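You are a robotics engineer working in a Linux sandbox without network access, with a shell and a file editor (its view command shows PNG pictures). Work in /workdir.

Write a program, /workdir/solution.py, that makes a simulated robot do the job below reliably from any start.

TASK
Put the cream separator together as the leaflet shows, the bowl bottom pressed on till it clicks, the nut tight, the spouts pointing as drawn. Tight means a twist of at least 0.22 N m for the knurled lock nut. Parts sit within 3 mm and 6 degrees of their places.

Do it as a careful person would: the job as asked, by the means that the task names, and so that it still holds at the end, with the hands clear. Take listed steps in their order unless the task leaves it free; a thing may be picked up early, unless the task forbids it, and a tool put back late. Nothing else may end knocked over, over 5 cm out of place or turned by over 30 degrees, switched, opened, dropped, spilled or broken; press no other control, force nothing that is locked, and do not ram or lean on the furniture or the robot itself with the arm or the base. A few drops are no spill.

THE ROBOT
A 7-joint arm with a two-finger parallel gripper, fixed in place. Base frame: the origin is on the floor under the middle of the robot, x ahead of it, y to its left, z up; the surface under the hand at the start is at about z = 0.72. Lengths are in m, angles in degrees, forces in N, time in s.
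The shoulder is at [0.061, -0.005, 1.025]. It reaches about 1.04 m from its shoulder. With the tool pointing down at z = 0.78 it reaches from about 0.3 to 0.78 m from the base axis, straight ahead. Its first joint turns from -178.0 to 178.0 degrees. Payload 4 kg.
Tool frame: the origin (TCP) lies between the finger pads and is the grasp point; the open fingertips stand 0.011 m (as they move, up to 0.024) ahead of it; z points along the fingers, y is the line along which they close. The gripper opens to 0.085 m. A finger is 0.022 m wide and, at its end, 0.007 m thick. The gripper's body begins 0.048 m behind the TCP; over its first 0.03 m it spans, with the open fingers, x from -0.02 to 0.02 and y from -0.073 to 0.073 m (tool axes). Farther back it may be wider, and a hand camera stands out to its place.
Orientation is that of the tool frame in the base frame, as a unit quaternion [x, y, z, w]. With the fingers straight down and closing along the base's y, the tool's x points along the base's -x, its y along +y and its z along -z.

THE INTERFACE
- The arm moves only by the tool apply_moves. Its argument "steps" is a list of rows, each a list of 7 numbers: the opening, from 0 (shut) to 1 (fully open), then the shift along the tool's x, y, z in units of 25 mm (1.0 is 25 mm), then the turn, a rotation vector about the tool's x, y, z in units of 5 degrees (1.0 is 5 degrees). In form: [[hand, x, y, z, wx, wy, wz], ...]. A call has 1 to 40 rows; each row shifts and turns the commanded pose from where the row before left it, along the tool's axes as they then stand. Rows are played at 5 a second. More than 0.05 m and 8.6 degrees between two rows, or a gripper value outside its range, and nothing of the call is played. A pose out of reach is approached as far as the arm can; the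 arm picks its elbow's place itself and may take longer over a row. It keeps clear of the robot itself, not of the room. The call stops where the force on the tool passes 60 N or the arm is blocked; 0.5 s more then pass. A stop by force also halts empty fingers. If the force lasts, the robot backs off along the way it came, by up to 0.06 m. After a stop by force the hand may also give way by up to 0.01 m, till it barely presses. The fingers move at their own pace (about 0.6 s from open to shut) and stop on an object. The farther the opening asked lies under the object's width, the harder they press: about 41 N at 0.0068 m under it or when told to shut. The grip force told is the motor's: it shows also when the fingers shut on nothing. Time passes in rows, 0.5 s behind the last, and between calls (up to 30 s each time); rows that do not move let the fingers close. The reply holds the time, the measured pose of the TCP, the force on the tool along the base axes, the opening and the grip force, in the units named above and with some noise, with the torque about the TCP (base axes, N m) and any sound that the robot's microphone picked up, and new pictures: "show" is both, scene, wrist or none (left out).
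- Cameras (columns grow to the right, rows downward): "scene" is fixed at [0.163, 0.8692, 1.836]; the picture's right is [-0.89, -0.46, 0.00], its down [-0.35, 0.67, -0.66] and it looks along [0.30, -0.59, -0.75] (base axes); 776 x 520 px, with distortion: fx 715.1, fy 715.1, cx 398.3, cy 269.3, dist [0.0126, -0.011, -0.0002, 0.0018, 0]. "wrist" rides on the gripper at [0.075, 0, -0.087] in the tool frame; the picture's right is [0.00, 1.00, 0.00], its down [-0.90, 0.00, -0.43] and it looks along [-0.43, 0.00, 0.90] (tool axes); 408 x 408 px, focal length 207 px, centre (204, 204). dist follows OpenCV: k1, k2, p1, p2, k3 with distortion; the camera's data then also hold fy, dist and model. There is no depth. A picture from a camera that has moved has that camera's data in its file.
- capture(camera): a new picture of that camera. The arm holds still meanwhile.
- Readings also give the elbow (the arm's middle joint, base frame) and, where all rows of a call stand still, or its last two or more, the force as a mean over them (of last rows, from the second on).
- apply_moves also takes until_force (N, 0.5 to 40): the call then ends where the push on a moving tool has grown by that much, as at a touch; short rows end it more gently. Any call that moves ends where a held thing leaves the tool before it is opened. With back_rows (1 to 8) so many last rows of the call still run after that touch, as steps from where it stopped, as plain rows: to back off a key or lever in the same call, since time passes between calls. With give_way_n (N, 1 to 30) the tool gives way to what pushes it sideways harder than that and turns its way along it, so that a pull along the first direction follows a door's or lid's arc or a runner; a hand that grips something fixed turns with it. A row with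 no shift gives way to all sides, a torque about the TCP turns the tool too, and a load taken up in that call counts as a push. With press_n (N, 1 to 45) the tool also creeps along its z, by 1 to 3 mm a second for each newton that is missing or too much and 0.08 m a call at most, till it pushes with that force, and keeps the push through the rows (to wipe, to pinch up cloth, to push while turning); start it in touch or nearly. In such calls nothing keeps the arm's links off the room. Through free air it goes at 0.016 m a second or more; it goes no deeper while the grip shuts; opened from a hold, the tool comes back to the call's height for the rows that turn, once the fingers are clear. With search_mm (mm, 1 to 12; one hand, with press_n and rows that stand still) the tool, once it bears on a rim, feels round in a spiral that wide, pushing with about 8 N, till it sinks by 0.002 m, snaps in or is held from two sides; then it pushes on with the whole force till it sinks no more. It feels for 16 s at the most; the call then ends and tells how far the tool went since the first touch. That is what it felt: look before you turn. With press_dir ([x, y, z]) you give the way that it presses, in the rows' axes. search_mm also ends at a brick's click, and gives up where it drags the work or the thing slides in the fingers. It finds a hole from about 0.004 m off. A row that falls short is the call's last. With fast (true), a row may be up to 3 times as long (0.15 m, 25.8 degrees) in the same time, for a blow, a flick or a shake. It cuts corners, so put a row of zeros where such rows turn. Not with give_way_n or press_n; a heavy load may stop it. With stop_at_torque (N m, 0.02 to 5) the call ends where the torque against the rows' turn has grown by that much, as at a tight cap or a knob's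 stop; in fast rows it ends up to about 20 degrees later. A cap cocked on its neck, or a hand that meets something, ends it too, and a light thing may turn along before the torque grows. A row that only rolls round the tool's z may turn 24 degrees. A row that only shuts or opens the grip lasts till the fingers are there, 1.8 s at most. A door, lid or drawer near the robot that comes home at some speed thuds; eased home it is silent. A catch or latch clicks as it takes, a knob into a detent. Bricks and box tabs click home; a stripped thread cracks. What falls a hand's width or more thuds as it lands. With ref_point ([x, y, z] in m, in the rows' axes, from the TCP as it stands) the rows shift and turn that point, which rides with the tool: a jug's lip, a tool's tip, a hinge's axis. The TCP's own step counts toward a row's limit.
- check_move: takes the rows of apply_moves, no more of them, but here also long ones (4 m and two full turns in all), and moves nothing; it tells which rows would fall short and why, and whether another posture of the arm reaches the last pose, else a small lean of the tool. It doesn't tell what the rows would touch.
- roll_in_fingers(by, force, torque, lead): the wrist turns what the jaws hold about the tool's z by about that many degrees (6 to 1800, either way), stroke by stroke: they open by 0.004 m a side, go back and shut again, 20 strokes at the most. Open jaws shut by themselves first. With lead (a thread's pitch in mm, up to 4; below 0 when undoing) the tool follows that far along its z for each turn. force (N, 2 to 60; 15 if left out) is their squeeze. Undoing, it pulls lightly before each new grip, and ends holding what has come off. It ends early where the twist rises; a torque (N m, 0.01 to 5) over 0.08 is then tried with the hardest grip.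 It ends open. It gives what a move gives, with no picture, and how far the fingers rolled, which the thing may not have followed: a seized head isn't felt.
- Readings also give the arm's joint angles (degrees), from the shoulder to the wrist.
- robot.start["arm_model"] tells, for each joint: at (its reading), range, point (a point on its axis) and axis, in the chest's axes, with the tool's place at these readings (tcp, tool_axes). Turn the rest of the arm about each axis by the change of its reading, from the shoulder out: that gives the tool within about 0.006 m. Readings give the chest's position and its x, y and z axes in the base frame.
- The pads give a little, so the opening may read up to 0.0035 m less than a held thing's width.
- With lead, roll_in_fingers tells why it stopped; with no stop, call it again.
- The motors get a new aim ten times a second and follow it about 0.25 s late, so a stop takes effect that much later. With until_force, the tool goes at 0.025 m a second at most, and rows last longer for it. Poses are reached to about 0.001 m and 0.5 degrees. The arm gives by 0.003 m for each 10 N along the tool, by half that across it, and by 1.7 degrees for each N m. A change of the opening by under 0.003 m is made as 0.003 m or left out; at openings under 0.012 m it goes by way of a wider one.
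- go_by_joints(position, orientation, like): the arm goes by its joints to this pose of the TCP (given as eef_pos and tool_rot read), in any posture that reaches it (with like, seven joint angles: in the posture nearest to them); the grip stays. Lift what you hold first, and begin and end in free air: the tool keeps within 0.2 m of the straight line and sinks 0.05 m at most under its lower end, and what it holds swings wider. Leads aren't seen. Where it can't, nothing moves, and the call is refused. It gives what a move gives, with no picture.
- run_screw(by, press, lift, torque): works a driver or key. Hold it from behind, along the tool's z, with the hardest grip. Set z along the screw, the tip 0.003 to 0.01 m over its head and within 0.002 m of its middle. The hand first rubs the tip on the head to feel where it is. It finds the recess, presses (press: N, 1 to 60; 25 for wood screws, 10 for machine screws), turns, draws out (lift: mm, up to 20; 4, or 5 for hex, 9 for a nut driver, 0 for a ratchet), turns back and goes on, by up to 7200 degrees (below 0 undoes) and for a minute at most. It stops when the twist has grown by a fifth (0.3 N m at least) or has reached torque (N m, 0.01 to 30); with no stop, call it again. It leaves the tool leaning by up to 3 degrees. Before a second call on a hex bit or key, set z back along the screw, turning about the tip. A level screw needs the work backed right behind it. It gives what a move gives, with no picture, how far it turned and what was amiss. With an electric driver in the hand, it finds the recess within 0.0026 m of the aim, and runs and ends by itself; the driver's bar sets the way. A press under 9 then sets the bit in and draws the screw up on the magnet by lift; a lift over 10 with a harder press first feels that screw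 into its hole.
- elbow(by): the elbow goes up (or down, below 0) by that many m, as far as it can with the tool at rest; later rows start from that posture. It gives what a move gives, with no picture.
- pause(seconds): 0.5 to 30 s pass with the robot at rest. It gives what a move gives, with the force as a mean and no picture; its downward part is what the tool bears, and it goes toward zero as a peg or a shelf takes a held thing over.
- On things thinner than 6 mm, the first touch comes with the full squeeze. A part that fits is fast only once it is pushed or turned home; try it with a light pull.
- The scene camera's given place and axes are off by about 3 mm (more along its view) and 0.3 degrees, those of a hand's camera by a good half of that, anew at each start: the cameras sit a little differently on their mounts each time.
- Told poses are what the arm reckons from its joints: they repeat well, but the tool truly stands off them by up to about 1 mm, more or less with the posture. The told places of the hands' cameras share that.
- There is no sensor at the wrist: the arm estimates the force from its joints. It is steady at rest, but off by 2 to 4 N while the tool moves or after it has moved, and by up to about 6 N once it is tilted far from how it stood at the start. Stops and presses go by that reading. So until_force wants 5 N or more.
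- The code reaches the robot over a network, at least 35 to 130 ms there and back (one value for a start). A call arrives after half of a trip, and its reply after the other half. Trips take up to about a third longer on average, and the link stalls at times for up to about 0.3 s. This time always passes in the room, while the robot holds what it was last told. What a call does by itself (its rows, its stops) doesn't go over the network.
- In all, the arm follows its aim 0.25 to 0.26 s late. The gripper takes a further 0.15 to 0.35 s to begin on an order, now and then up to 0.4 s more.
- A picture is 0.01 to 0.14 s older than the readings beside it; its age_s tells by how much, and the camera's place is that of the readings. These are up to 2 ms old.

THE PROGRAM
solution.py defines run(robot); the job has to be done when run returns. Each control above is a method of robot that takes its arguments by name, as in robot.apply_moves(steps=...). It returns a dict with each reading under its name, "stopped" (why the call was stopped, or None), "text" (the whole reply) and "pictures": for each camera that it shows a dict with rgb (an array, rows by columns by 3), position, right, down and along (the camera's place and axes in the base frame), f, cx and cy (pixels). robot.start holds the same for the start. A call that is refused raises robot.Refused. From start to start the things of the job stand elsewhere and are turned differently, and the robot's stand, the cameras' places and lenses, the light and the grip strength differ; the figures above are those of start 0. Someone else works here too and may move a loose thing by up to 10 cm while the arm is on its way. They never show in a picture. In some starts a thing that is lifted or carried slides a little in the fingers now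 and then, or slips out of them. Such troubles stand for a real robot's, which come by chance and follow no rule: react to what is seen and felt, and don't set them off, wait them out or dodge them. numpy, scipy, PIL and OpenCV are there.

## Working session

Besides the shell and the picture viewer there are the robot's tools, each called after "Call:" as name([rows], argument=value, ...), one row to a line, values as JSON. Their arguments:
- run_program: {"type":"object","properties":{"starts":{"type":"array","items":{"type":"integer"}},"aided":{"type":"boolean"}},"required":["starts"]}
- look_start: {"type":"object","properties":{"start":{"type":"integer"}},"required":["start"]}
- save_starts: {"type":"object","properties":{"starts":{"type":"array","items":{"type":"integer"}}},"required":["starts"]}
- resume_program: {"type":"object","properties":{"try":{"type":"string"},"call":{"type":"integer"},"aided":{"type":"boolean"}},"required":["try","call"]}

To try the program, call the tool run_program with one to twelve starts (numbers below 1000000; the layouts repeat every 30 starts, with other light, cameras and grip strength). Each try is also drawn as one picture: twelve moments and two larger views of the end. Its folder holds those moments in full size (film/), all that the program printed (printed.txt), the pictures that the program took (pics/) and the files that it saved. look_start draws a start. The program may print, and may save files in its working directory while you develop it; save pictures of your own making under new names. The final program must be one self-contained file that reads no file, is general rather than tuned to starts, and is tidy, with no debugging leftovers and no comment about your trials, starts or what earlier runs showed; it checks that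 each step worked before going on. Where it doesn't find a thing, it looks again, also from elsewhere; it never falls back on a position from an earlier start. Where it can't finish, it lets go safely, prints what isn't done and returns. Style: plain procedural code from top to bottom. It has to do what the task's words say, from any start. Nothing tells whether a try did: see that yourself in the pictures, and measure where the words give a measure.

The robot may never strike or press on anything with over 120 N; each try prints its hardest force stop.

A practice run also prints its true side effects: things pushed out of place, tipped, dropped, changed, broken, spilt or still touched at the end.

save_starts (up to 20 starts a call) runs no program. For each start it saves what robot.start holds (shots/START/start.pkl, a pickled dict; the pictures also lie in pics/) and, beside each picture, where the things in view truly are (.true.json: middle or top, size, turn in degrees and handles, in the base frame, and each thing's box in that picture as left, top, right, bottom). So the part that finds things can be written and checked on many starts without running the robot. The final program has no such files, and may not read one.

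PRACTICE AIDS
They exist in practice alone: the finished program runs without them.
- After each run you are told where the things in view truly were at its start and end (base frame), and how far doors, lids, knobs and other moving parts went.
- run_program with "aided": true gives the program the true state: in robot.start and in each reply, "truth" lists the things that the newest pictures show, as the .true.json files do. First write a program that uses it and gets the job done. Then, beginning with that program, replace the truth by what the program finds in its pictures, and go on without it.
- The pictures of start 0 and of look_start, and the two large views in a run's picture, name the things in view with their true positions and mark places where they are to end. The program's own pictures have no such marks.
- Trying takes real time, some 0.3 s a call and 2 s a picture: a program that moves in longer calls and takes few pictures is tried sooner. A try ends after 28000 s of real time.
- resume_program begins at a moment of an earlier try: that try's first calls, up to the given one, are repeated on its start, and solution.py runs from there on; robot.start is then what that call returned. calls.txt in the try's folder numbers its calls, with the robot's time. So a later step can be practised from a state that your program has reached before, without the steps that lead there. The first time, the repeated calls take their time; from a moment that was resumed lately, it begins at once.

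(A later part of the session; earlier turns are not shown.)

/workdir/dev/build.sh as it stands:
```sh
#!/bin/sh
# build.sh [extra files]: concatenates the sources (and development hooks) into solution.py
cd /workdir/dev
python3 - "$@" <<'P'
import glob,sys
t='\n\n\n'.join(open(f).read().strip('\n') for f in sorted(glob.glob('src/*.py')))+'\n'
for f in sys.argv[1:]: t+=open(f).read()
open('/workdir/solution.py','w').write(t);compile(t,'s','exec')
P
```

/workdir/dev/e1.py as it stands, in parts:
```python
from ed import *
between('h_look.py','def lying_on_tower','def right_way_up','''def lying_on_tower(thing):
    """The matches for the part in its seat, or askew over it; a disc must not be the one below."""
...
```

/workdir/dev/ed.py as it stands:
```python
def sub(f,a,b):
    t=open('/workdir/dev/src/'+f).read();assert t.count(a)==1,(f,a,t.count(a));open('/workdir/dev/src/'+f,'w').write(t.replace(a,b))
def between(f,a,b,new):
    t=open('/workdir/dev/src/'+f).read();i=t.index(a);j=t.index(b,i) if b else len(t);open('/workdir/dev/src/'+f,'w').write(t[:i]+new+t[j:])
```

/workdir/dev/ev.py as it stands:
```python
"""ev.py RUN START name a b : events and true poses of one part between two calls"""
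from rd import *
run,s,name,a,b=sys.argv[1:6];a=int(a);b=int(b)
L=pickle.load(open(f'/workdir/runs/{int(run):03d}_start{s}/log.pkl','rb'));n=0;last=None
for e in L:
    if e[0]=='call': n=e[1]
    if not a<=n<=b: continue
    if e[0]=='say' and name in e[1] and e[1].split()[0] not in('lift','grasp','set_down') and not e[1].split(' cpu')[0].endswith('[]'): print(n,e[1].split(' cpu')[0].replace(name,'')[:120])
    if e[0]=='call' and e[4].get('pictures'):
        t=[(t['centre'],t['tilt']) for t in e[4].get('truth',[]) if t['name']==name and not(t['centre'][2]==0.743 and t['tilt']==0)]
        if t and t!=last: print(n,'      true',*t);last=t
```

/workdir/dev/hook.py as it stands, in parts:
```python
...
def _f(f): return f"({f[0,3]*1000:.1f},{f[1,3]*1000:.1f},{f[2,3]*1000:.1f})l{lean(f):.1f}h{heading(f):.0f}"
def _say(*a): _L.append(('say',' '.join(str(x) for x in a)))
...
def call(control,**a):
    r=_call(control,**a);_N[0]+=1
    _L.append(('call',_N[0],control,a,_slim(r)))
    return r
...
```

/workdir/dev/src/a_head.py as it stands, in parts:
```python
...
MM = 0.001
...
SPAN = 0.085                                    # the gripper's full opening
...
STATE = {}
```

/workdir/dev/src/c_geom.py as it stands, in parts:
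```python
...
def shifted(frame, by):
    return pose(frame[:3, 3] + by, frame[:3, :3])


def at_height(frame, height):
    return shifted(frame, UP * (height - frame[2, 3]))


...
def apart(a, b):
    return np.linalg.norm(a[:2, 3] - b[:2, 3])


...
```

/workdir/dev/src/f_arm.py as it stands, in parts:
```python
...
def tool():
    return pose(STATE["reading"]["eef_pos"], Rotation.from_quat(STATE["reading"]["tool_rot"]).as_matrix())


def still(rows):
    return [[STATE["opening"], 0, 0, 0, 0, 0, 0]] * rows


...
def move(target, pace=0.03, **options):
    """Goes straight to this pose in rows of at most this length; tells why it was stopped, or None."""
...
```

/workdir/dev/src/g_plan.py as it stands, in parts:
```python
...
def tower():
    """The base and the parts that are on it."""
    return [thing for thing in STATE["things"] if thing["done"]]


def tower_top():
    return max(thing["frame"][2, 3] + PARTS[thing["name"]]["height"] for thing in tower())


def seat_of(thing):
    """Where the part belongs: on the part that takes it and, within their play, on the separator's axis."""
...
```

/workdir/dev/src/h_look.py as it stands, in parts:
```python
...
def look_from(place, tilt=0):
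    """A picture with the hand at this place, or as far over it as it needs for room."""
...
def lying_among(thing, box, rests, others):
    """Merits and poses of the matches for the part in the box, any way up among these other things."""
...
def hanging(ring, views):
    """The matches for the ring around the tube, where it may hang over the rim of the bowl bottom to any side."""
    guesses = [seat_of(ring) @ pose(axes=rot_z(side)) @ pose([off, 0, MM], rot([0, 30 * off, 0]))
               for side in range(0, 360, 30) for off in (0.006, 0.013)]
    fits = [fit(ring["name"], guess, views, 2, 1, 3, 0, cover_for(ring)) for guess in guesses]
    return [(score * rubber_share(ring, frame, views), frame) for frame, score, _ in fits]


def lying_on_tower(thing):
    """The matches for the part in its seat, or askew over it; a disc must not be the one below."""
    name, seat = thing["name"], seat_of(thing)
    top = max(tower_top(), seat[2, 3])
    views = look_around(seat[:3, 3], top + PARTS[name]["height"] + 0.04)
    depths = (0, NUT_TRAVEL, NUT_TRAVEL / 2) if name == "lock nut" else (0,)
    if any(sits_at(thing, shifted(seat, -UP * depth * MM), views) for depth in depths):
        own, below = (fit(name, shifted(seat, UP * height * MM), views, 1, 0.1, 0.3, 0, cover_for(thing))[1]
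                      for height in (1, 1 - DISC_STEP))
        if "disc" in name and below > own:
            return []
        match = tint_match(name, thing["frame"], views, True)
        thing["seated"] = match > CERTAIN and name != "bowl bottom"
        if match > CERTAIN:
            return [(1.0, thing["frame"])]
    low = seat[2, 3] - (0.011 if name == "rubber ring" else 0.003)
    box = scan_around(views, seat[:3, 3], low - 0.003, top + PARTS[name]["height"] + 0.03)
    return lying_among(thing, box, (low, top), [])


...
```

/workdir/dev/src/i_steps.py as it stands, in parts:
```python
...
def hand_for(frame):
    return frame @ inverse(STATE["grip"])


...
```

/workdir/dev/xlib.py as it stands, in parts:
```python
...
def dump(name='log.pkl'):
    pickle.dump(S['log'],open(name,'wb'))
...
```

```bash
cd /workdir/dev; python3 - <<'P'
from ed import sub,between
sub('h_look.py','''    return lying_among(thing, box, (low, top), [])
''','''    matches = lying_among(thing, box, (low, top), [])
    if name == "rubber ring":
        return hanging(thing, views) + [match for match in matches if apart(match[1], seat) > 0.022]
    return matches
''')
P
cat slips.py; python3 slips.py 19 20 21 22 23 24 25 26 27 28 38 2>&1 | cut -c1-170 | tail -60
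```

```text
"""slips.py RUNS..: each loss of a held part, with the grip it had"""
from rd import *
for run in sys.argv[1:]:
  for d in sorted(glob.glob(f'/workdir/runs/{int(run):03d}_start*')):
    try: L=pickle.load(open(d+'/log.pkl','rb'))
    except: continue
    g='';n=0;prev=None;w=None
    for e in L:
        if e[0]=='say' and e[1].startswith('plan_grip'): g=e[1].split(' cpu')[0][10:]
        if e[0]=='call':
            r=e[4]
            if (r['stopped'] and 'left the tool' in r['stopped']) or 'thud' in (r.get('heard') or ''):
                print(d[-11:],e[1],e[2][:5],g,'| w',round(prev['width']*1000,1),round(prev['gripper_force']),'z',r['eef_pos'][2],r.get('heard'),(r['stopped'] or '')[:12])
            prev=r
        if e[0]=='say' and ('not in the hand' in e[1] or 'missed it' in e[1]) and e[1].split()[0]=='put': print(d[-11:],'  ',g,'|',e[1][:60])
/019_start9 462 go_by tap pin -> (0.0,0.0,102.4)l0.0h-130 | w 20.0 36 z 1.1412 thud the held thi
/019_start9 481 go_by tap pin -> (0.0,0.0,102.4)l0.0h-130 | w 85.1 0 z 0.9899 thud, thud 
/020_start4    lock nut -> w32 d1 (-4.5,-5.3,29.0)l30.0h50 | put lock nut -> it is not in the hand cpu 0.1
021_start22 395 go_by float -> w56 d6 (0.0,0.0,22.9)l10.0h70 | w 55.6 44 z 0.877 None the held thi
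022_start14 30 apply bowl bottom -> w15.4 d12 (0.2,0.1,46.8)l10.0h40 | w 15.6 35 z 0.8445 None stopped in r
022_start14 400 apply float chamber -> w4 d11 (-0.0,53.0,39.5)l0.0h0 | w 4.4 35 z 0.7967 None stopped in r
022_start15    top disc -> w22 d5 (0.0,5.2,35.6)l20.0h-90 | put top disc -> the fingers missed it cpu 1.1
022_start15 313 apply lock nut -> w32 d4.5 (0.9,0.3,26.1)l10.0h-160 | w 31.7 0 z 0.8159 None stopped in r
022_start15    lock nut -> w32 d4.5 (0.9,0.3,26.1)l10.0h-160 | put lock nut -> it is not in the hand cpu 1.7
022_start15 334 apply lock nut -> w32 d1 (-1.3,0.8,29.6)l10.0h-30 | w 32.4 27 z 0.8202 None stopped in r
022_start16 277 go_by lock nut -> w32 d-1 (-3.2,8.7,29.9)l30.0h-70 | w 31.5 56 z 0.9061 thud the held thi
022_start16 301 go_by lock nut -> w32 d4.5 (-0.0,-0.0,26.0)l0.0h40 | w 31.5 56 z 0.9084 thud the held thi
022_start23 299 apply lock nut -> w32 d1 (-2.1,-2.5,29.8)l20.0h50 | w 32.5 32 z 0.9071 thud 
022_start24 238 go_by top disc -> w22 d5 (-1.7,-1.4,36.3)l0.0h-140 | w 22.0 32 z 0.9237 None the held thi
022_start24 483 go_by float -> w56 d6 (2.1,5.8,22.2)l45.0h-110 | w 55.2 26 z 0.8607 thud the held thi
/027_start0 388 apply float chamber -> w4 d11 (-18.1,-49.8,39.5)l0.0h160 | w 4.4 38 z 0.9756 thud 
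027_start23 32 apply bowl bottom -> w15.4 d12 (0.0,0.0,46.5)l0.0h-160 | w 15.5 36 z 0.9019 thud 
027_start23 438 apply float chamber -> w4 d11 (0.0,-53.0,39.5)l0.0h180 | w 4.3 36 z 0.967 thud 
027_start23 489 apply float -> w56 d6 (0.1,0.1,23.5)l20.0h-140 | w 55.2 31 z 0.9618 thud 
027_start23 575 apply tap pin -> w19 d9 (0.0,0.0,102.4)l0.0h-130 | w 19.5 34 z 1.1241 thud 
027_start24 328 apply skim milk spout -> w4 d8 (34.1,-40.6,86.5)l0.0h-140 | w 4.0 35 z 0.9974 thud, thud 
027_start25 458 apply skim milk spout -> w4 d8 (26.5,-45.9,86.5)l0.0h-150 | w 3.6 40 z 0.9915 thud, thud 
027_start26 54 apply rubber ring -> w6 d4.5 (28.4,-0.0,22.1)l0.0h-90 | w 6.0 52 z 0.7871 None stopped in r
027_start26 208 apply cone disc -> w50 d8 (0.0,0.0,13.9)l0.0h-160 | w 48.8 42 z 0.9607 thud 
027_start26 375 apply cream spout -> w4 d9 (18.1,-49.8,37.5)l0.0h-160 | w 4.4 51 z 0.9359 thud 
027_start27 333 apply bowl hood -> w60 d8 (-0.0,-0.0,26.8)l0.0h30 | w 59.2 44 z 0.9232 thud 
027_start27 645 apply float -> w56 d6 (-0.0,-0.0,22.9)l10.0h-150 | w 55.2 44 z 0.9322 thud 
027_start27 671 go_by float -> w56 d6 (-2.4,-13.5,7.9)l90.0h80 | w 55.6 44 z 0.9491 thud the held thi
027_start27 672 apply float -> w56 d6 (-2.4,-13.5,7.9)l90.0h80 | w 47.2 0 z 0.9497 thud, thud 
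027_start28 34 apply bowl bottom -> w15.4 d12 (0.0,-0.0,46.5)l0.0h180 | w 18.5 0 z 0.902 thud 
027_start29 31 apply bowl bottom -> w15.4 d12 (-0.0,-0.0,46.5)l0.0h-140 | w 15.7 36 z 0.8623 thud 
028_start35 205 apply cone disc -> w50 d8 (0.0,0.0,13.9)l0.0h-160 | w 48.8 41 z 0.7776 None stopped in r
028_start35 433 apply float chamber -> w4 d11 (34.1,40.6,39.5)l0.0h140 | w 4.3 39 z 0.7899 None stopped in r
028_start38 316 go_by cone disc -> w50 d8 (0.0,0.0,13.9)l0.0h-150 | w 49.6 32 z 0.9143 thud the held thi
028_start38 345 apply cone disc -> w50 d-1.5 (-0.0,0.0,23.4)l0.0h120 | w 42.4 2 z 0.7503 None stopped in r
028_start38    cone disc -> w50 d-1.5 (-0.0,0.0,23.4)l0.0h100 | put cone disc -> the fingers missed it cpu 1.7
028_start38    cone disc -> w50 d-1.5 (-0.0,0.0,23.4)l0.0h130 | put cone disc -> the fingers missed it cpu 1.8
028_start38 406 apply cone disc -> w50 d-1.5 (-0.3,1.5,23.5)l10.0h-80 | w 60.0 0 z 0.7467 None stopped in r
028_start38    cone disc -> w50 d-1.5 (-0.3,1.5,23.5)l10.0h-80 | put cone disc -> the fingers missed it cpu 1.7
028_start38    cone disc -> w50 d-1.5 (-0.0,-0.0,23.4)l0.0h90 | put cone disc -> the fingers missed it cpu 1.5
028_start38    cone disc -> w50 d-1.5 (-1.0,1.2,23.5)l10.0h-50 | put cone disc -> the fingers missed it cpu 1.7
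028_start38    cone disc -> w50 d-1.5 (-0.0,0.0,23.4)l0.0h120 | put cone disc -> the fingers missed it cpu 1.6
028_start38    cone disc -> w50 d-1.5 (0.0,1.5,23.5)l10.0h-90 | put cone disc -> the fingers missed it cpu 1.7
028_start38    cone disc -> w50 d-1.5 (-0.0,-0.0,23.4)l0.0h90 | put cone disc -> the fingers missed it cpu 1.6
028_start38    cone disc -> w50 d-1.5 (-1.0,1.2,23.5)l10.0h-50 | put cone disc -> the fingers missed it cpu 1.6
028_start38    cone disc -> w50 d-1.5 (0.0,1.5,23.5)l10.0h-90 | put cone disc -> the fingers missed it cpu 1.6
028_start38    cone disc -> w50 d-1.5 (-0.0,0.0,23.4)l0.0h120 | put cone disc -> the fingers missed it cpu 1.6
028_start38    cone disc -> w50 d-1.5 (-0.0,-0.0,23.4)l0.0h90 | put cone disc -> the fingers missed it cpu 1.7
028_start38    cone disc -> w50 d-1.5 (-2.0,2.4,23.7)l20.0h-50 | put cone disc -> the fingers missed it cpu 1.7
028_start38 634 apply cone disc -> w50 d-1.5 (0.0,1.5,23.5)l10.0h-90 | w 60.4 0 z 0.7475 None stopped in r
028_start38    cone disc -> w50 d-1.5 (0.0,1.5,23.5)l10.0h-90 | put cone disc -> the fingers missed it cpu 1.7
028_start40 322 apply skim milk spout -> w4 d8 (9.2,52.2,86.5)l0.0h-10 | w 3.2 44 z 0.8318 None stopped in r
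028_start57 347 apply cream spout -> w4 d9 (26.5,-45.9,37.5)l0.0h-150 | w 7.3 0 z 0.8067 None stopped in r
038_start36 436 go_by float -> w56 d6 (0.3,1.7,22.6)l10.0h-100 | w 54.9 41 z 0.8727 thud the held thi
038_start50 28 apply bowl bottom -> w15.4 d12 (-0.0,0.0,46.5)l0.0h170 | w 15.7 30 z 0.8365 None stopped in r
038_start51 288 apply bowl hood -> w60 d8 (-0.0,0.0,26.8)l0.0h170 | w 59.9 1 z 0.7846 None stopped in r
038_start51 311 go_by bowl hood -> w60 d8 (0.0,0.0,26.8)l0.0h50 | w 59.6 47 z 0.9014 thud the held thi
038_start54 443 go_by float -> w56 d6 (4.7,4.0,22.2)l45.0h-140 | w 55.4 47 z 1.0146 thud the held thi
038_start55 293 go_by lock nut -> w32 d3.5 (0.9,0.5,26.1)l10.0h-150 | w 31.9 43 z 0.9284 thud the held thi
038_start55    float -> w56 d6 (-0.0,-0.0,22.9)l10.0h-150 | put float -> the fingers missed it cpu 1.2
```

```bash
cd /workdir/dev; cat > towerdrop.py <<'P'


# ---- practice only: lets go of some parts on the last stretch to their seats ----
_R={}
_lower=lower
def lower(thing):
    if not _R:
        rng=_R['rng']=np.random.default_rng(int(abs(STATE['table'][0,3]*1e7+STATE['table'][1,3]*1e6))+SEED)
        _R['names']=list(rng.choice(NAMES,COUNT,replace=False));print('drops:',*_R['names'],sep=' / ')
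    rng=_R['rng']
    if thing['name'] not in _R['names'] or thing['name']=='cone disc' and rng.random()<0.6 and len(tower())<8: return _lower(thing)
    _R['names'].remove(thing['name'])
    a,b=STATE['aim'],hand_for(at_height(seat_of(thing)@STATE['turn'],tower_top()+0.016));f=rng.uniform(0,0.9)
    move(shifted(a,(b-a)[:3,3]*f));_say('dropped',thing['name'],'->',_f(tool()@STATE['grip']),round(f,2))
    op=min((STATE['jaws']['width']+rng.uniform(3,8))*MM/SPAN,1)
    call('apply_moves',steps=[[op,0,0,0,0,0,0]]*4);call('apply_moves',steps=still(3))
    return 'dropped (practice)'
_one=one_go
def one_go(thing):
    thing['n']=thing.get('n',0)+1
    if thing['n']>7: _pk.dump(_L,open('log.pkl','wb'));look_from([*seat_of(thing)[:2,3]-[0.1,0],1.1]);_R['stop']=True;return None
    return _one(thing)
_ks=keep_spouts
def keep_spouts(): return 'gave up' if _R.get('stop') else _ks()
SEED=0;COUNT=3
NAMES=["bowl bottom","rubber ring","cone disc","top disc","bowl hood","lock nut","skim milk spout","cream spout","float chamber","float","milk tank","tap pin"]
P
./build.sh hook.py towerdrop.py
```

```text
(no output)
```

Call:
run_program(starts=[0,1,2,3,4,5,7,8], aided=true)

```text
start 0: the program ran to its end; ended at 981 s after 465 calls; force stops 0; side effects: none; picture: runs/043_start0/film.png
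truly, at the start (base frame, m): separator base middle [0.58, -0.085, 0.77], turned -90.0 degrees; rubber ring middle [0.429, 0.169, 0.737], turned -89.0 degrees; cone disc middle [0.427, 0.25, 0.743], turned -89.0 degrees; cone disc middle [0.511, 0.09, 0.743], turned -89.0 degrees; cone disc middle [0.51, 0.171, 0.743], turned -89.0 degrees; cone disc middle [0.508, 0.252, 0.743], turned -89.0 degrees; cone disc middle [0.593, 0.091, 0.743], turned -89.0 degrees; cone disc middle [0.592, 0.172, 0.743], turned -89.0 degrees; top disc middle [0.574, 0.395, 0.731], turned 178.0 degrees; bowl hood middle [0.674, 0.093, 0.75], turned -89.0 degrees; skim milk spout middle [0.491, -0.276, 0.765], turned -85.0 degrees; cream spout middle [0.5, -0.507, 0.741], turned 175.0 degrees; float chamber middle [0.664, -0.261, 0.744], turned -85.0 degrees; float middle [0.667, 0.304, 0.735], turned 106.0 degrees; milk tank middle [0.713, -0.496, 0.766], turned -173.0 degrees; tap pin middle [0.466, 0.322, 0.776], turned -89.0 degrees
truly, at the end (base frame, m): separator base middle [0.58, -0.085, 0.77], turned -90.0 degrees; rubber ring middle [0.579, -0.085, 0.818], turned -177.0 degrees; cone disc middle [0.42, 0.025, 0.73], turned 179.0 degrees; cone disc middle [0.511, 0.09, 0.743], turned -89.0 degrees; cone disc middle [0.51, 0.171, 0.743], turned -89.0 degrees; cone disc middle [0.508, 0.252, 0.743], turned -89.0 degrees; cone disc middle [0.581, -0.085, 0.825], turned -128.0 degrees; cone disc middle [0.581, -0.086, 0.829], turned -110.0 degrees; top disc middle [0.574, 0.395, 0.731], turned 178.0 degrees; bowl hood middle [0.674, 0.093, 0.75], turned -89.0 degrees; skim milk spout middle [0.491, -0.276, 0.765], turned -85.0 degrees; cream spout middle [0.5, -0.507,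 0.741], turned 175.0 degrees; float chamber middle [0.664, -0.261, 0.744], turned -85.0 degrees; float middle [0.668, 0.304, 0.735], turned 106.0 degrees; milk tank middle [0.713, -0.496, 0.766], turned -173.0 degrees; tap pin middle [0.466, 0.322, 0.776], turned -89.0 degrees
drops: / tap pin / float chamber / cone disc
cone disc: dropped (practice)
cone disc: it was set down to be taken anew
cone disc: it was set down to be taken anew
cone disc: it was set down to be taken anew
cone disc: it was set down to be taken anew
cone disc: it was set down to be taken anew
cone disc: it was set down to be taken anew
Not done: cone disc, cone disc, cone disc, top disc, bowl hood, lock nut, skim milk spout, cream spout, float chamber, float, milk tank, tap pin (gave up).

start 1: the program ran to its end; ended at 2857 s after 848 calls; force stops 0; side effects: sep bowl on the floor; picture: runs/043_start1/film.png
truly, at the start (base frame, m): separator base middle [0.63, -0.035, 0.77], turned -90.0 degrees; rubber ring middle [0.471, 0.233, 0.737], turned -91.0 degrees; cone disc middle [0.473, 0.314, 0.743], turned -91.0 degrees; cone disc middle [0.551, 0.151, 0.743], turned -91.0 degrees; cone disc middle [0.552, 0.232, 0.743], turned -91.0 degrees; cone disc middle [0.554, 0.313, 0.743], turned -91.0 degrees; cone disc middle [0.633, 0.15, 0.743], turned -91.0 degrees; cone disc middle [0.634, 0.231, 0.743], turned -91.0 degrees; top disc middle [0.519, 0.04, 0.731], turned 82.0 degrees; bowl hood middle [0.714, 0.149, 0.75], turned -91.0 degrees; skim milk spout middle [0.514, -0.271, 0.765], turned -78.0 degrees; cream spout middle [0.516, -0.427, 0.741], turned -168.0 degrees; float chamber middle [0.684, -0.235, 0.744], turned -78.0 degrees; float middle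 [0.764, 0.391, 0.734], turned 84.0 degrees; milk tank middle [0.754, -0.477, 0.767], turned 123.0 degrees; tap pin middle [0.514, 0.385, 0.776], turned -91.0 degrees
truly, at the end (base frame, m): separator base middle [0.63, -0.035, 0.77], turned -90.0 degrees; rubber ring middle [0.471, 0.233, 0.737], turned -91.0 degrees; cone disc middle [0.473, 0.314, 0.743], turned -91.0 degrees; cone disc middle [0.551, 0.151, 0.743], turned -91.0 degrees; cone disc middle [0.552, 0.232, 0.743], turned -91.0 degrees; cone disc middle [0.554, 0.313, 0.743], turned -91.0 degrees; cone disc middle [0.633, 0.15, 0.743], turned -91.0 degrees; cone disc middle [0.634, 0.231, 0.743], turned -91.0 degrees; top disc middle [0.519, 0.04, 0.731], turned 82.0 degrees; bowl hood middle [0.714, 0.149, 0.75], turned -91.0 degrees; skim milk spout middle [0.514, -0.271, 0.765], turned -78.0 degrees; cream spout middle [0.516, -0.427, 0.741], turned -168.0 degrees; float chamber middle [0.684, -0.235, 0.744], turned -78.0 degrees; float middle [0.764, 0.391, 0.734], turned 84.0 degrees; milk tank middle [0.829, -0.137, 0.761], turned 161.0 degrees; tap pin middle [0.514, 0.385, 0.776], turned -91.0 degrees
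drops: / top disc / bowl bottom / lock nut
bowl bottom: dropped (practice)
bowl bottom: it is not where it was
bowl bottom: there is no way to grip it
bowl bottom: there is no way to grip it
bowl bottom: there is no way to grip it
stepped aside
bowl bottom: there is no way to grip it
bowl bottom: there is no way to grip it
Not done: rubber ring, cone disc, cone disc, cone disc, cone disc, cone disc, cone disc, top disc, bowl hood, lock nut, skim milk spout, cream spout, float chamber, float, milk tank, tap pin (gave up).

start 2: the program ran to its end; ended at 1856 s after 757 calls; force stops 0; side effects: none; picture: runs/043_start2/film.png
truly, at the start (base frame, m): separator base middle [0.53, 0.015, 0.77], turned -90.0 degrees; rubber ring middle [0.378, 0.278, 0.737], turned -90.0 degrees; cone disc middle [0.378, 0.359, 0.743], turned -90.0 degrees; cone disc middle [0.459, 0.197, 0.743], turned -90.0 degrees; cone disc middle [0.459, 0.278, 0.743], turned -90.0 degrees; cone disc middle [0.459, 0.359, 0.743], turned -90.0 degrees; cone disc middle [0.541, 0.197, 0.743], turned -90.0 degrees; cone disc middle [0.541, 0.278, 0.743], turned -90.0 degrees; top disc middle [0.481, 0.513, 0.731], turned -150.0 degrees; bowl hood middle [0.622, 0.197, 0.75], turned -90.0 degrees; skim milk spout middle [0.438, -0.195, 0.765], turned -87.0 degrees; cream spout middle [0.408, -0.394, 0.741], turned 99.0 degrees; float chamber middle [0.611, -0.186, 0.744], turned -87.0 degrees; float middle [0.376, 0.529, 0.728], turned 55.0 degrees; milk tank middle [0.659, -0.39, 0.768], turned 108.0 degrees; tap pin middle [0.418, 0.43, 0.776], turned -90.0 degrees
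truly, at the end (base frame, m): separator base middle [0.53, 0.015, 0.77], turned -90.0 degrees; rubber ring middle [0.52, 0.009, 0.853], turned 168.0 degrees; cone disc middle [0.378, 0.359, 0.743], turned -90.0 degrees; cone disc middle [0.459, 0.197, 0.743], turned -90.0 degrees; cone disc middle [0.459, 0.278, 0.743], turned -90.0 degrees; cone disc middle [0.459, 0.359, 0.743], turned -90.0 degrees; cone disc middle [0.541, 0.197, 0.743], turned -90.0 degrees; cone disc middle [0.541, 0.278, 0.743], turned -90.0 degrees; top disc middle [0.481, 0.513, 0.731], turned -150.0 degrees; bowl hood middle [0.622, 0.197, 0.75], turned -90.0 degrees; skim milk spout middle [0.438, -0.195, 0.765], turned -87.0 degrees; cream spout middle [0.408, -0.394, 0.741], turned 99.0 degrees; float chamber middle [0.611, -0.186, 0.744], turned -87.0 degrees; float middle [0.376, 0.529, 0.728], turned 55.0 degrees; milk tank middle [0.659, -0.39, 0.768], turned 108.0 degrees; tap pin middle [0.418, 0.43, 0.776], turned -90.0 degrees
drops: / bowl bottom / rubber ring / cream spout
bowl bottom: dropped (practice)
rubber ring: dropped (practice)
rubber ring: it is not where it was
rubber ring: refused: it found no way there; nothing moved
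rubber ring: it is not where it was
rubber ring: it is not where it was
rubber ring: it is not where it was
rubber ring: it is not where it was
Not done: cone disc, cone disc, cone disc, cone disc, cone disc, cone disc, top disc, bowl hood, lock nut, skim milk spout, cream spout, float chamber, float, milk tank, tap pin (gave up).

start 3: the program ran to its end; ended at 1555 s after 713 calls; force stops 0; side effects: none; picture: runs/043_start3/film.png
truly, at the start (base frame, m): separator base middle [0.53, 0.065, 0.77], turned -90.0 degrees; rubber ring middle [0.362, 0.322, 0.737], turned -87.0 degrees; cone disc middle [0.358, 0.403, 0.743], turned -87.0 degrees; cone disc middle [0.447, 0.245, 0.743], turned -87.0 degrees; cone disc middle [0.443, 0.326, 0.743], turned -87.0 degrees; cone disc middle [0.439, 0.407, 0.743], turned -87.0 degrees; cone disc middle [0.529, 0.249, 0.743], turned -87.0 degrees; cone disc middle [0.525, 0.33, 0.743], turned -87.0 degrees; top disc middle [0.596, 0.505, 0.738], turned 149.0 degrees; bowl hood middle [0.61, 0.253, 0.75], turned -87.0 degrees; skim milk spout middle [0.449, -0.152, 0.765], turned -92.0 degrees; cream spout middle [0.389, -0.411, 0.74], turned -67.0 degrees; float chamber middle [0.76, -0.033, 0.737], turned -60.0 degrees; float middle [0.636, 0.365, 0.735], turned -51.0 degrees; milk tank middle [0.619, -0.335, 0.768], turned 165.0 degrees; tap pin middle [0.395, 0.476, 0.776], turned -87.0 degrees
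truly, at the end (base frame, m): separator base middle [0.53, 0.065, 0.77], turned -90.0 degrees; skim milk spout middle [0.533, 0.098, 0.836], turned 178.0 degrees; cream spout middle [0.499, 0.064, 0.882], turned -89.0 degrees; float chamber middle [0.532, 0.065, 0.907], turned -52.0 degrees; float middle [0.532, 0.065, 0.908], turned -72.0 degrees; milk tank middle [0.47, 0.155, 0.794], turned -119.0 degrees; tap pin middle [0.395, 0.476, 0.776], turned -87.0 degrees
bowl bottom: it is not where it was
drops: / float / milk tank / bowl bottom
bowl bottom: dropped (practice)
float: dropped (practice)
milk tank: dropped (practice)
milk tank: there is no room for the hand
milk tank: there is no way to grip it
milk tank: there is no way to grip it
milk tank: it is not where it was
milk tank: it is not where it was
milk tank: there is no way to grip it
Not done: tap pin (gave up).

start 4: the program ran to its end; ended at 2087 s after 886 calls; force stops 0; side effects: none; picture: runs/043_start4/film.png
truly, at the start (base frame, m): separator base middle [0.63, 0.115, 0.77], turned -90.0 degrees; rubber ring middle [0.478, 0.378, 0.737], turned -90.0 degrees; cone disc middle [0.478, 0.459, 0.743], turned -90.0 degrees; cone disc middle [0.559, 0.297, 0.743], turned -90.0 degrees; cone disc middle [0.559, 0.378, 0.743], turned -90.0 degrees; cone disc middle [0.559, 0.459, 0.743], turned -90.0 degrees; cone disc middle [0.641, 0.297, 0.743], turned -90.0 degrees; cone disc middle [0.641, 0.378, 0.743], turned -90.0 degrees; top disc middle [0.455, 0.598, 0.731], turned -162.0 degrees; bowl hood middle [0.722, 0.297, 0.75], turned -90.0 degrees; skim milk spout middle [0.535, -0.065, 0.765], turned -88.0 degrees; cream spout middle [0.513, -0.271, 0.741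], turned 176.0 degrees; float chamber middle [0.708, -0.059, 0.744], turned -88.0 degrees; float middle [0.72, 0.412, 0.735], turned -50.0 degrees; milk tank middle [0.723, -0.318, 0.767], turned 79.0 degrees; tap pin middle [0.518, 0.53, 0.776], turned -90.0 degrees
truly, at the end (base frame, m): separator base middle [0.63, 0.115, 0.77], turned -90.0 degrees; skim milk spout middle [0.629, 0.148, 0.836], turned -179.0 degrees; cream spout middle [0.597, 0.115, 0.882], turned -91.0 degrees; float chamber middle [0.63, 0.114, 0.907], turned -78.0 degrees; milk tank middle [0.629, 0.114, 0.959], turned 76.0 degrees; tap pin middle [0.63, 0.114, 0.974], turned -124.0 degrees
drops: / top disc / bowl bottom / rubber ring
bowl bottom: dropped (practice)
bowl bottom: it is not where it was
rubber ring: dropped (practice)
rubber ring: it does not sit right
top disc: the held thing left the tool; the commanded pose is now the measured one
top disc: it was set down to be taken anew
top disc: dropped (practice)
The separator is put together.

start 5: the program ran to its end; ended at 735 s after 357 calls; force stops 0; side effects: none; picture: runs/043_start5/film.png
truly, at the start (base frame, m): separator base middle [0.58, -0.035, 0.77], turned -90.0 degrees; rubber ring middle [0.428, 0.228, 0.737], turned -90.0 degrees; cone disc middle [0.428, 0.309, 0.743], turned -90.0 degrees; cone disc middle [0.509, 0.147, 0.743], turned -90.0 degrees; cone disc middle [0.509, 0.228, 0.743], turned -90.0 degrees; cone disc middle [0.509, 0.309, 0.743], turned -90.0 degrees; cone disc middle [0.591, 0.147, 0.743], turned -90.0 degrees; cone disc middle [0.591, 0.228, 0.743], turned -90.0 degrees; top disc middle [0.57, 0.393, 0.738], turned 161.0 degrees; bowl hood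 middle [0.672, 0.147, 0.75], turned -90.0 degrees; skim milk spout middle [0.473, -0.258, 0.765], turned -82.0 degrees; cream spout middle [0.417, -0.489, 0.741], turned -9.0 degrees; float chamber middle [0.781, -0.152, 0.737], turned 1.0 degrees; float middle [0.709, 0.373, 0.735], turned 122.0 degrees; milk tank middle [0.612, -0.438, 0.768], turned -6.0 degrees; tap pin middle [0.468, 0.38, 0.776], turned -90.0 degrees
truly, at the end (base frame, m): separator base middle [0.58, -0.035, 0.77], turned -90.0 degrees; rubber ring middle [0.58, -0.034, 0.818], turned -168.0 degrees; cone disc middle [0.428, 0.309, 0.743], turned -90.0 degrees; cone disc middle [0.488, -0.039, 0.725], turned -61.0 degrees; cone disc middle [0.509, 0.228, 0.743], turned -90.0 degrees; cone disc middle [0.58, -0.035, 0.825], turned -155.0 degrees; cone disc middle [0.591, 0.147, 0.743], turned -90.0 degrees; cone disc middle [0.591, 0.228, 0.743], turned -90.0 degrees; top disc middle [0.57, 0.393, 0.738], turned 161.0 degrees; bowl hood middle [0.672, 0.147, 0.75], turned -90.0 degrees; skim milk spout middle [0.473, -0.258, 0.765], turned -82.0 degrees; cream spout middle [0.417, -0.489, 0.741], turned -9.0 degrees; float chamber middle [0.781, -0.152, 0.737], turned 1.0 degrees; float middle [0.709, 0.373, 0.735], turned 123.0 degrees; milk tank middle [0.612, -0.438, 0.768], turned -6.0 degrees; tap pin middle [0.468, 0.38, 0.776], turned -90.0 degrees
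drops: / float chamber / cream spout / cone disc
cone disc: dropped (practice)
cone disc: there is no way to grip it
cone disc: there is no way to grip it
cone disc: there is no way to grip it
cone disc: there is no way to grip it
cone disc: there is no way to grip it
cone disc: there is no way to grip it
Not done: cone disc, cone disc, cone disc, cone disc, top disc, bowl hood, lock nut, skim milk spout, cream spout, float chamber, float, milk tank, tap pin (gave up).

start 7: the program ran to its end; ended at 2700 s after 1002 calls; force stops 0; side effects: none; picture: runs/043_start7/film.png
truly, at the start (base frame, m): separator base middle [0.58, 0.115, 0.77], turned -90.0 degrees; rubber ring middle [0.428, 0.378, 0.737], turned -90.0 degrees; cone disc middle [0.428, 0.459, 0.743], turned -90.0 degrees; cone disc middle [0.509, 0.297, 0.743], turned -90.0 degrees; cone disc middle [0.509, 0.378, 0.743], turned -90.0 degrees; cone disc middle [0.509, 0.459, 0.743], turned -90.0 degrees; cone disc middle [0.591, 0.297, 0.743], turned -90.0 degrees; cone disc middle [0.591, 0.378, 0.743], turned -90.0 degrees; top disc middle [0.451, 0.608, 0.731], turned 40.0 degrees; bowl hood middle [0.654, 0.544, 0.75], turned -88.0 degrees; skim milk spout middle [0.465, -0.108, 0.765], turned -85.0 degrees; cream spout middle [0.422, -0.291, 0.741], turned -8.0 degrees; float chamber middle [0.764, 0.084, 0.737], turned 96.0 degrees; float middle [0.709, 0.419, 0.735], turned 0.0 degrees; milk tank middle [0.673, -0.314, 0.768], turned -165.0 degrees; tap pin middle [0.468, 0.53, 0.776], turned -90.0 degrees
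truly, at the end (base frame, m): separator base middle [0.58, 0.115, 0.77], turned -90.0 degrees; rubber ring middle [0.581, 0.116, 0.818], turned -168.0 degrees; bowl hood middle [0.58, 0.115, 0.843], turned -120.0 degrees; skim milk spout middle [0.464, -0.107, 0.765], turned -85.0 degrees; cream spout middle [0.661, -0.066, 0.741], turned -131.0 degrees; float chamber middle [0.764, 0.084, 0.737], turned 96.0 degrees; float middle [0.709, 0.419, 0.735], turned 0.0 degrees; milk tank middle [0.673, -0.314, 0.768], turned -165.0 degrees; tap pin middle [0.468, 0.53, 0.776], turned -90.0 degrees; bowl bottom middle [0.58, 0.115, 0.842], turned 120.0 degrees; knurled lock nut middle [0.158, 0.036, 0.062], turned 86.0 degrees
drops: / lock nut / float chamber / rubber ring
rubber ring: dropped (practice)
lock nut: dropped (practice)
lock nut: there is no way to grip it
lock nut: it is not where it was
lock nut: it is not where it was
lock nut: there is no way to grip it
lock nut: there is no way to grip it
lock nut: the fingers missed it
Not done: skim milk spout, cream spout, float chamber, float, milk tank, tap pin (gave up).

start 8: the program ran to its end; ended at 1866 s after 870 calls; force stops 0; side effects: none; picture: runs/043_start8/film.png
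truly, at the start (base frame, m): separator base middle [0.53, 0.065, 0.77], turned -90.0 degrees; rubber ring middle [0.383, 0.331, 0.737], turned -88.0 degrees; cone disc middle [0.38, 0.412, 0.743], turned -88.0 degrees; cone disc middle [0.467, 0.254, 0.743], turned -88.0 degrees; cone disc middle [0.464, 0.335, 0.743], turned -88.0 degrees; cone disc middle [0.461, 0.416, 0.743], turned -88.0 degrees; cone disc middle [0.549, 0.257, 0.743], turned -88.0 degrees; cone disc middle [0.546, 0.338, 0.743], turned -88.0 degrees; top disc middle [0.66, 0.453, 0.738], turned -130.0 degrees; bowl hood middle [0.37, 0.05, 0.743], turned 22.0 degrees; skim milk spout middle [0.445, -0.121, 0.765], turned -89.0 degrees; cream spout middle [0.418, -0.274, 0.741], turned -179.0 degrees; float chamber middle [0.618, -0.117, 0.744], turned -89.0 degrees; float middle [0.495, 0.519, 0.735], turned 89.0 degrees; milk tank middle [0.628, -0.311, 0.768], turned -171.0 degrees; tap pin middle [0.417, 0.485, 0.776], turned -88.0 degrees
truly, at the end (base frame, m): separator base middle [0.53, 0.065, 0.77], turned -90.0 degrees; skim milk spout middle [0.531, 0.098, 0.836], turned 180.0 degrees; cream spout middle [0.498, 0.065, 0.882], turned -89.0 degrees; float chamber middle [0.387, -0.114, 0.744], turned -30.0 degrees; float middle [0.375, -0.129, 0.75], turned 72.0 degrees; milk tank middle [0.628, -0.311, 0.768], turned -171.0 degrees; tap pin middle [0.417, 0.485, 0.776], turned -88.0 degrees; knurled lock nut middle [0.53, 0.065, 0.872], turned 104.0 degrees
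drops: / tap pin / top disc / float
top disc: dropped (practice)
top disc: it was set down to be taken anew
top disc: it was set down to be taken anew
top disc: it was set down to be taken anew
float: dropped (practice)
float: the fingers met something
float: the separator was not found
float: the separator was not found
float: the fingers met something
float: the fingers met something
float: the fingers met something
Not done: milk tank, tap pin (gave up).
```

```bash
cd /workdir/dev; python3 ev.py 43 0 "cone disc" 125 470 | grep -vE "candidates|sits_at|find_tower|lift |grasp  -> None" | cut -c1-130 | head -70
```

```text
126       true ([0.581, -0.085, 0.825], 0) ([0.58, -0.086, 0.829], 0)
126 check  -> None
126 mount  -> None
126 plan_grip  -> w50 d8 (0.3,-0.5,13.9)l0.0h-60
130 plan_grip  -> w50 d8 (0.0,-0.0,13.9)l0.0h-60
138       true ([0.427, 0.25, 0.813], 1) ([0.581, -0.085, 0.825], 0) ([0.58, -0.086, 0.829], 0)
141       true ([0.556, -0.081, 0.921], 1) ([0.581, -0.085, 0.825], 0) ([0.58, -0.086, 0.829], 0)
142 dropped  -> (562.6,-81.9,908.9)l0.1h51 0.27
144 put  -> dropped (practice)
179 find_again  -> True
179 plan_grip  -> w50 d4 (-3.6,-2.1,-16.2)l150.0h30
182 plan_grip  -> w50 d5 (0.1,0.0,-15.5)l165.0h-170
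190       true ([0.486, -0.06, 0.795], 180) ([0.581, -0.085, 0.825], 0) ([0.581, -0.086, 0.829], 0)
190 plan_setting_down  -> (54.4, '(429.5,14.4,738.5)l179.9h128')
193 put  -> it was set down to be taken anew
197       true ([0.429, 0.014, 0.725], 180) ([0.581, -0.085, 0.825], 0) ([0.581, -0.086, 0.829], 0)
219 find_again  -> True
219 plan_grip  -> w50 d8 (0.4,2.1,-12.7)l150.0h-100
222 plan_grip  -> w50 d8 (0.4,2.1,-12.7)l150.0h-100
230       true ([0.43, 0.014, 0.796], 180) ([0.581, -0.085, 0.825], 0) ([0.581, -0.086, 0.829], 0)
230 plan_setting_down  -> (28.9, '(429.5,14.4,751.9)l76.0h60')
241 put  -> it was set down to be taken anew
267 find_again  -> True
267 plan_grip  -> w50 d8 (-1.9,-1.1,-12.7)l150.0h30
270 plan_grip  -> w50 d8 (-1.6,-1.4,-12.7)l150.0h40
278       true ([0.469, -0.012, 0.795], 180) ([0.581, -0.085, 0.825], 0) ([0.581, -0.086, 0.829], 0)
278 plan_setting_down  -> (27.9, '(429.5,14.4,752.1)l76.0h-79')
289 put  -> it was set down to be taken anew
293       true ([0.466, -0.019, 0.725], 180) ([0.581, -0.085, 0.825], 0) ([0.581, -0.086, 0.829], 0)
315 find_again  -> True
315 plan_grip  -> w50 d8 (-1.5,-8.6,-9.8)l120.0h-100
318 plan_grip  -> w50 d8 (-5.6,-6.7,-9.8)l120.0h-130
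328       true ([0.466, -0.018, 0.795], 180) ([0.581, -0.085, 0.825], 0) ([0.581, -0.086, 0.829], 0)
328 plan_setting_down  -> (28.5, '(429.5,14.4,752.2)l76.0h140')
339 put  -> it was set down to be taken anew
343       true ([0.388, -0.003, 0.725], 180) ([0.581, -0.085, 0.825], 0) ([0.581, -0.086, 0.829], 0)
365 find_again  -> True
365 plan_grip  -> w50 d8 (2.1,-0.4,-12.7)l150.0h170
368 plan_grip  -> w50 d8 (2.1,-0.4,-12.7)l150.0h170
376       true ([0.388, -0.003, 0.795], 180) ([0.581, -0.085, 0.825], 0) ([0.581, -0.086, 0.829], 0)
376 plan_setting_down  -> (29.5, '(429.5,14.4,751.9)l76.0h-120')
387 put  -> it was set down to be taken anew
391       true ([0.449, 0.034, 0.73], 155) ([0.581, -0.085, 0.825], 0) ([0.581, -0.086, 0.829], 0)
413 find_again  -> True
413 plan_grip  -> w50 d8 (2.8,-4.9,-11.7)l135.0h120
416 plan_grip  -> w50 d8 (2.8,-4.9,-11.7)l135.0h120
424       true ([0.447, 0.034, 0.801], 155) ([0.581, -0.085, 0.825], 0) ([0.581, -0.086, 0.829], 0)
424 plan_setting_down  -> (25.6, '(429.5,14.4,750.3)l64.0h-160')
435 put  -> it was set down to be taken anew
439       true ([0.42, 0.025, 0.73], 11) ([0.581, -0.085, 0.825], 0) ([0.581, -0.086, 0.829], 0)
461 find_again  -> True
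463 mount  -> None
```

```bash
cd /workdir/dev; python3 ev.py 43 2 "rubber ring" 100 260 | grep -vE "sits_at|find_tower|lift |grasp  -> None" | cut -c1-130 | head -24; echo; python3 ev.py 43 8 "float" 600 870 | grep -vE "candidates|lift |grasp  -> None" | cut -c1-130 | head -60
```

```text
101       true ([0.52, 0.009, 0.853], 76)
115 candidates  -> [(0.39, '(531.7,14.9,811.2)l7.3h-0'), (0.31, '(539.2,54.0,872.6)l24.8h-0'), (0.3, '(513.5,7.4,855.2)l56.8
123 candidates  -> [(0.25, '(510.6,-85.5,736.1)l11.5h-0')]
139 candidates  -> [(0.32, '(308.6,-197.0,740.5)l51.6h179'), (0.27, '(537.6,-86.3,735.5)l7.4h180')]
147 candidates  -> [(0.37, '(370.7,-146.2,748.3)l62.2h-4')]
155 candidates  -> [(0.36, '(471.2,44.7,759.8)l61.2h-4')]
171 candidates  -> [(0.63, '(320.2,197.0,772.4)l60.7h180'), (0.31, '(303.4,510.3,767.7)l41.8h179'), (0.29, '(545.8,-89.2,768
195 candidates  -> [(0.28, '(470.0,41.5,768.3)l55.8h-3')]
203 find_again  -> True
203 plan_grip  -> w6 d4.5 (-1.3,-28.6,22.1)l0.0h-10
206 put  -> it is not where it was
224 candidates  -> [(0.4, '(306.7,-27.0,743.2)l57.4h-5'), (0.37, '(304.4,-80.3,739.2)l58.5h-5'), (0.26, '(481.6,-88.7,731.4)
240 candidates  -> [(0.32, '(308.9,-198.1,740.9)l51.6h179')]
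248 candidates  -> [(0.34, '(373.1,-147.8,751.9)l61.5h-4')]

600       true ([0.509, 0.056, 0.913], 0)
602 sits_at  -> False
610 find_again  -> True
610 plan_grip  -> w56 d6 (0.1,-0.0,22.7)l0.0h-10
613 plan_grip  -> w56 d6 (0.3,-0.1,22.7)l0.0h-10
618 put  -> the fingers met something
644 sits_at  -> False
652 find_again  -> True
652 plan_grip  -> w56 d6 (-0.0,0.1,22.7)l0.0h-60
655 plan_grip  -> w56 d6 (0.0,-0.0,22.7)l0.0h-60
663       true ([0.511, 0.056, 0.983], 1)
665       true ([0.502, 0.061, 0.968], 1)
667       true ([0.408, 0.048, 1.051], 20)
669       true ([0.51, -0.039, 1.05], 10)
671       true ([0.572, 0.073, 1.049], 1)
673       true ([0.479, 0.161, 1.05], 10)
675       true ([0.408, 0.048, 1.132], 20)
677       true ([0.511, -0.039, 1.13], 11)
679       true ([0.572, 0.073, 1.129], 2)
681       true ([0.48, 0.161, 1.13], 10)
681 put  -> the separator was not found
684       true ([0.504, 0.061, 0.967], 2)
686       true ([0.409, 0.048, 1.051], 20)
688       true ([0.511, -0.039, 1.05], 11)
690       true ([0.572, 0.073, 1.049], 2)
692       true ([0.48, 0.161, 1.05], 11)
694       true ([0.409, 0.048, 1.13], 20)
696       true ([0.511, -0.039, 1.129], 11)
698       true ([0.572, 0.073, 1.129], 2)
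700       true ([0.481, 0.161, 1.13], 11)
700 put  -> the separator was not found
701 plan_setting_down  -> (13.9, '(378.8,-135.4,728.0)l0.0h40')
709       true ([0.378, -0.128, 0.75], 0)
739 find_again  -> True
739 plan_grip  -> w56 d6 (0.1,0.3,22.7)l0.0h-110
742 plan_grip  -> w56 d6 (0.0,0.0,22.7)l0.0h-110
747 put  -> the fingers met something
751       true ([0.376, -0.128, 0.75], 0)
781 find_again  -> True
781 plan_grip  -> w56 d6 (-0.0,0.2,22.7)l0.0h100
784 plan_grip  -> w56 d6 (-0.1,0.6,22.7)l0.0h100
789 put  -> the fingers met something
793       true ([0.375, -0.128, 0.75], 0)
823 find_again  -> True
823 plan_grip  -> w56 d6 (0.3,0.1,22.7)l0.0h-160
826 plan_grip  -> w56 d6 (-0.2,-0.1,22.7)l0.0h-160
831 put  -> the fingers met something
835       true ([0.375, -0.129, 0.75], 0)
865 find_again  -> True
868 mount  -> None
```

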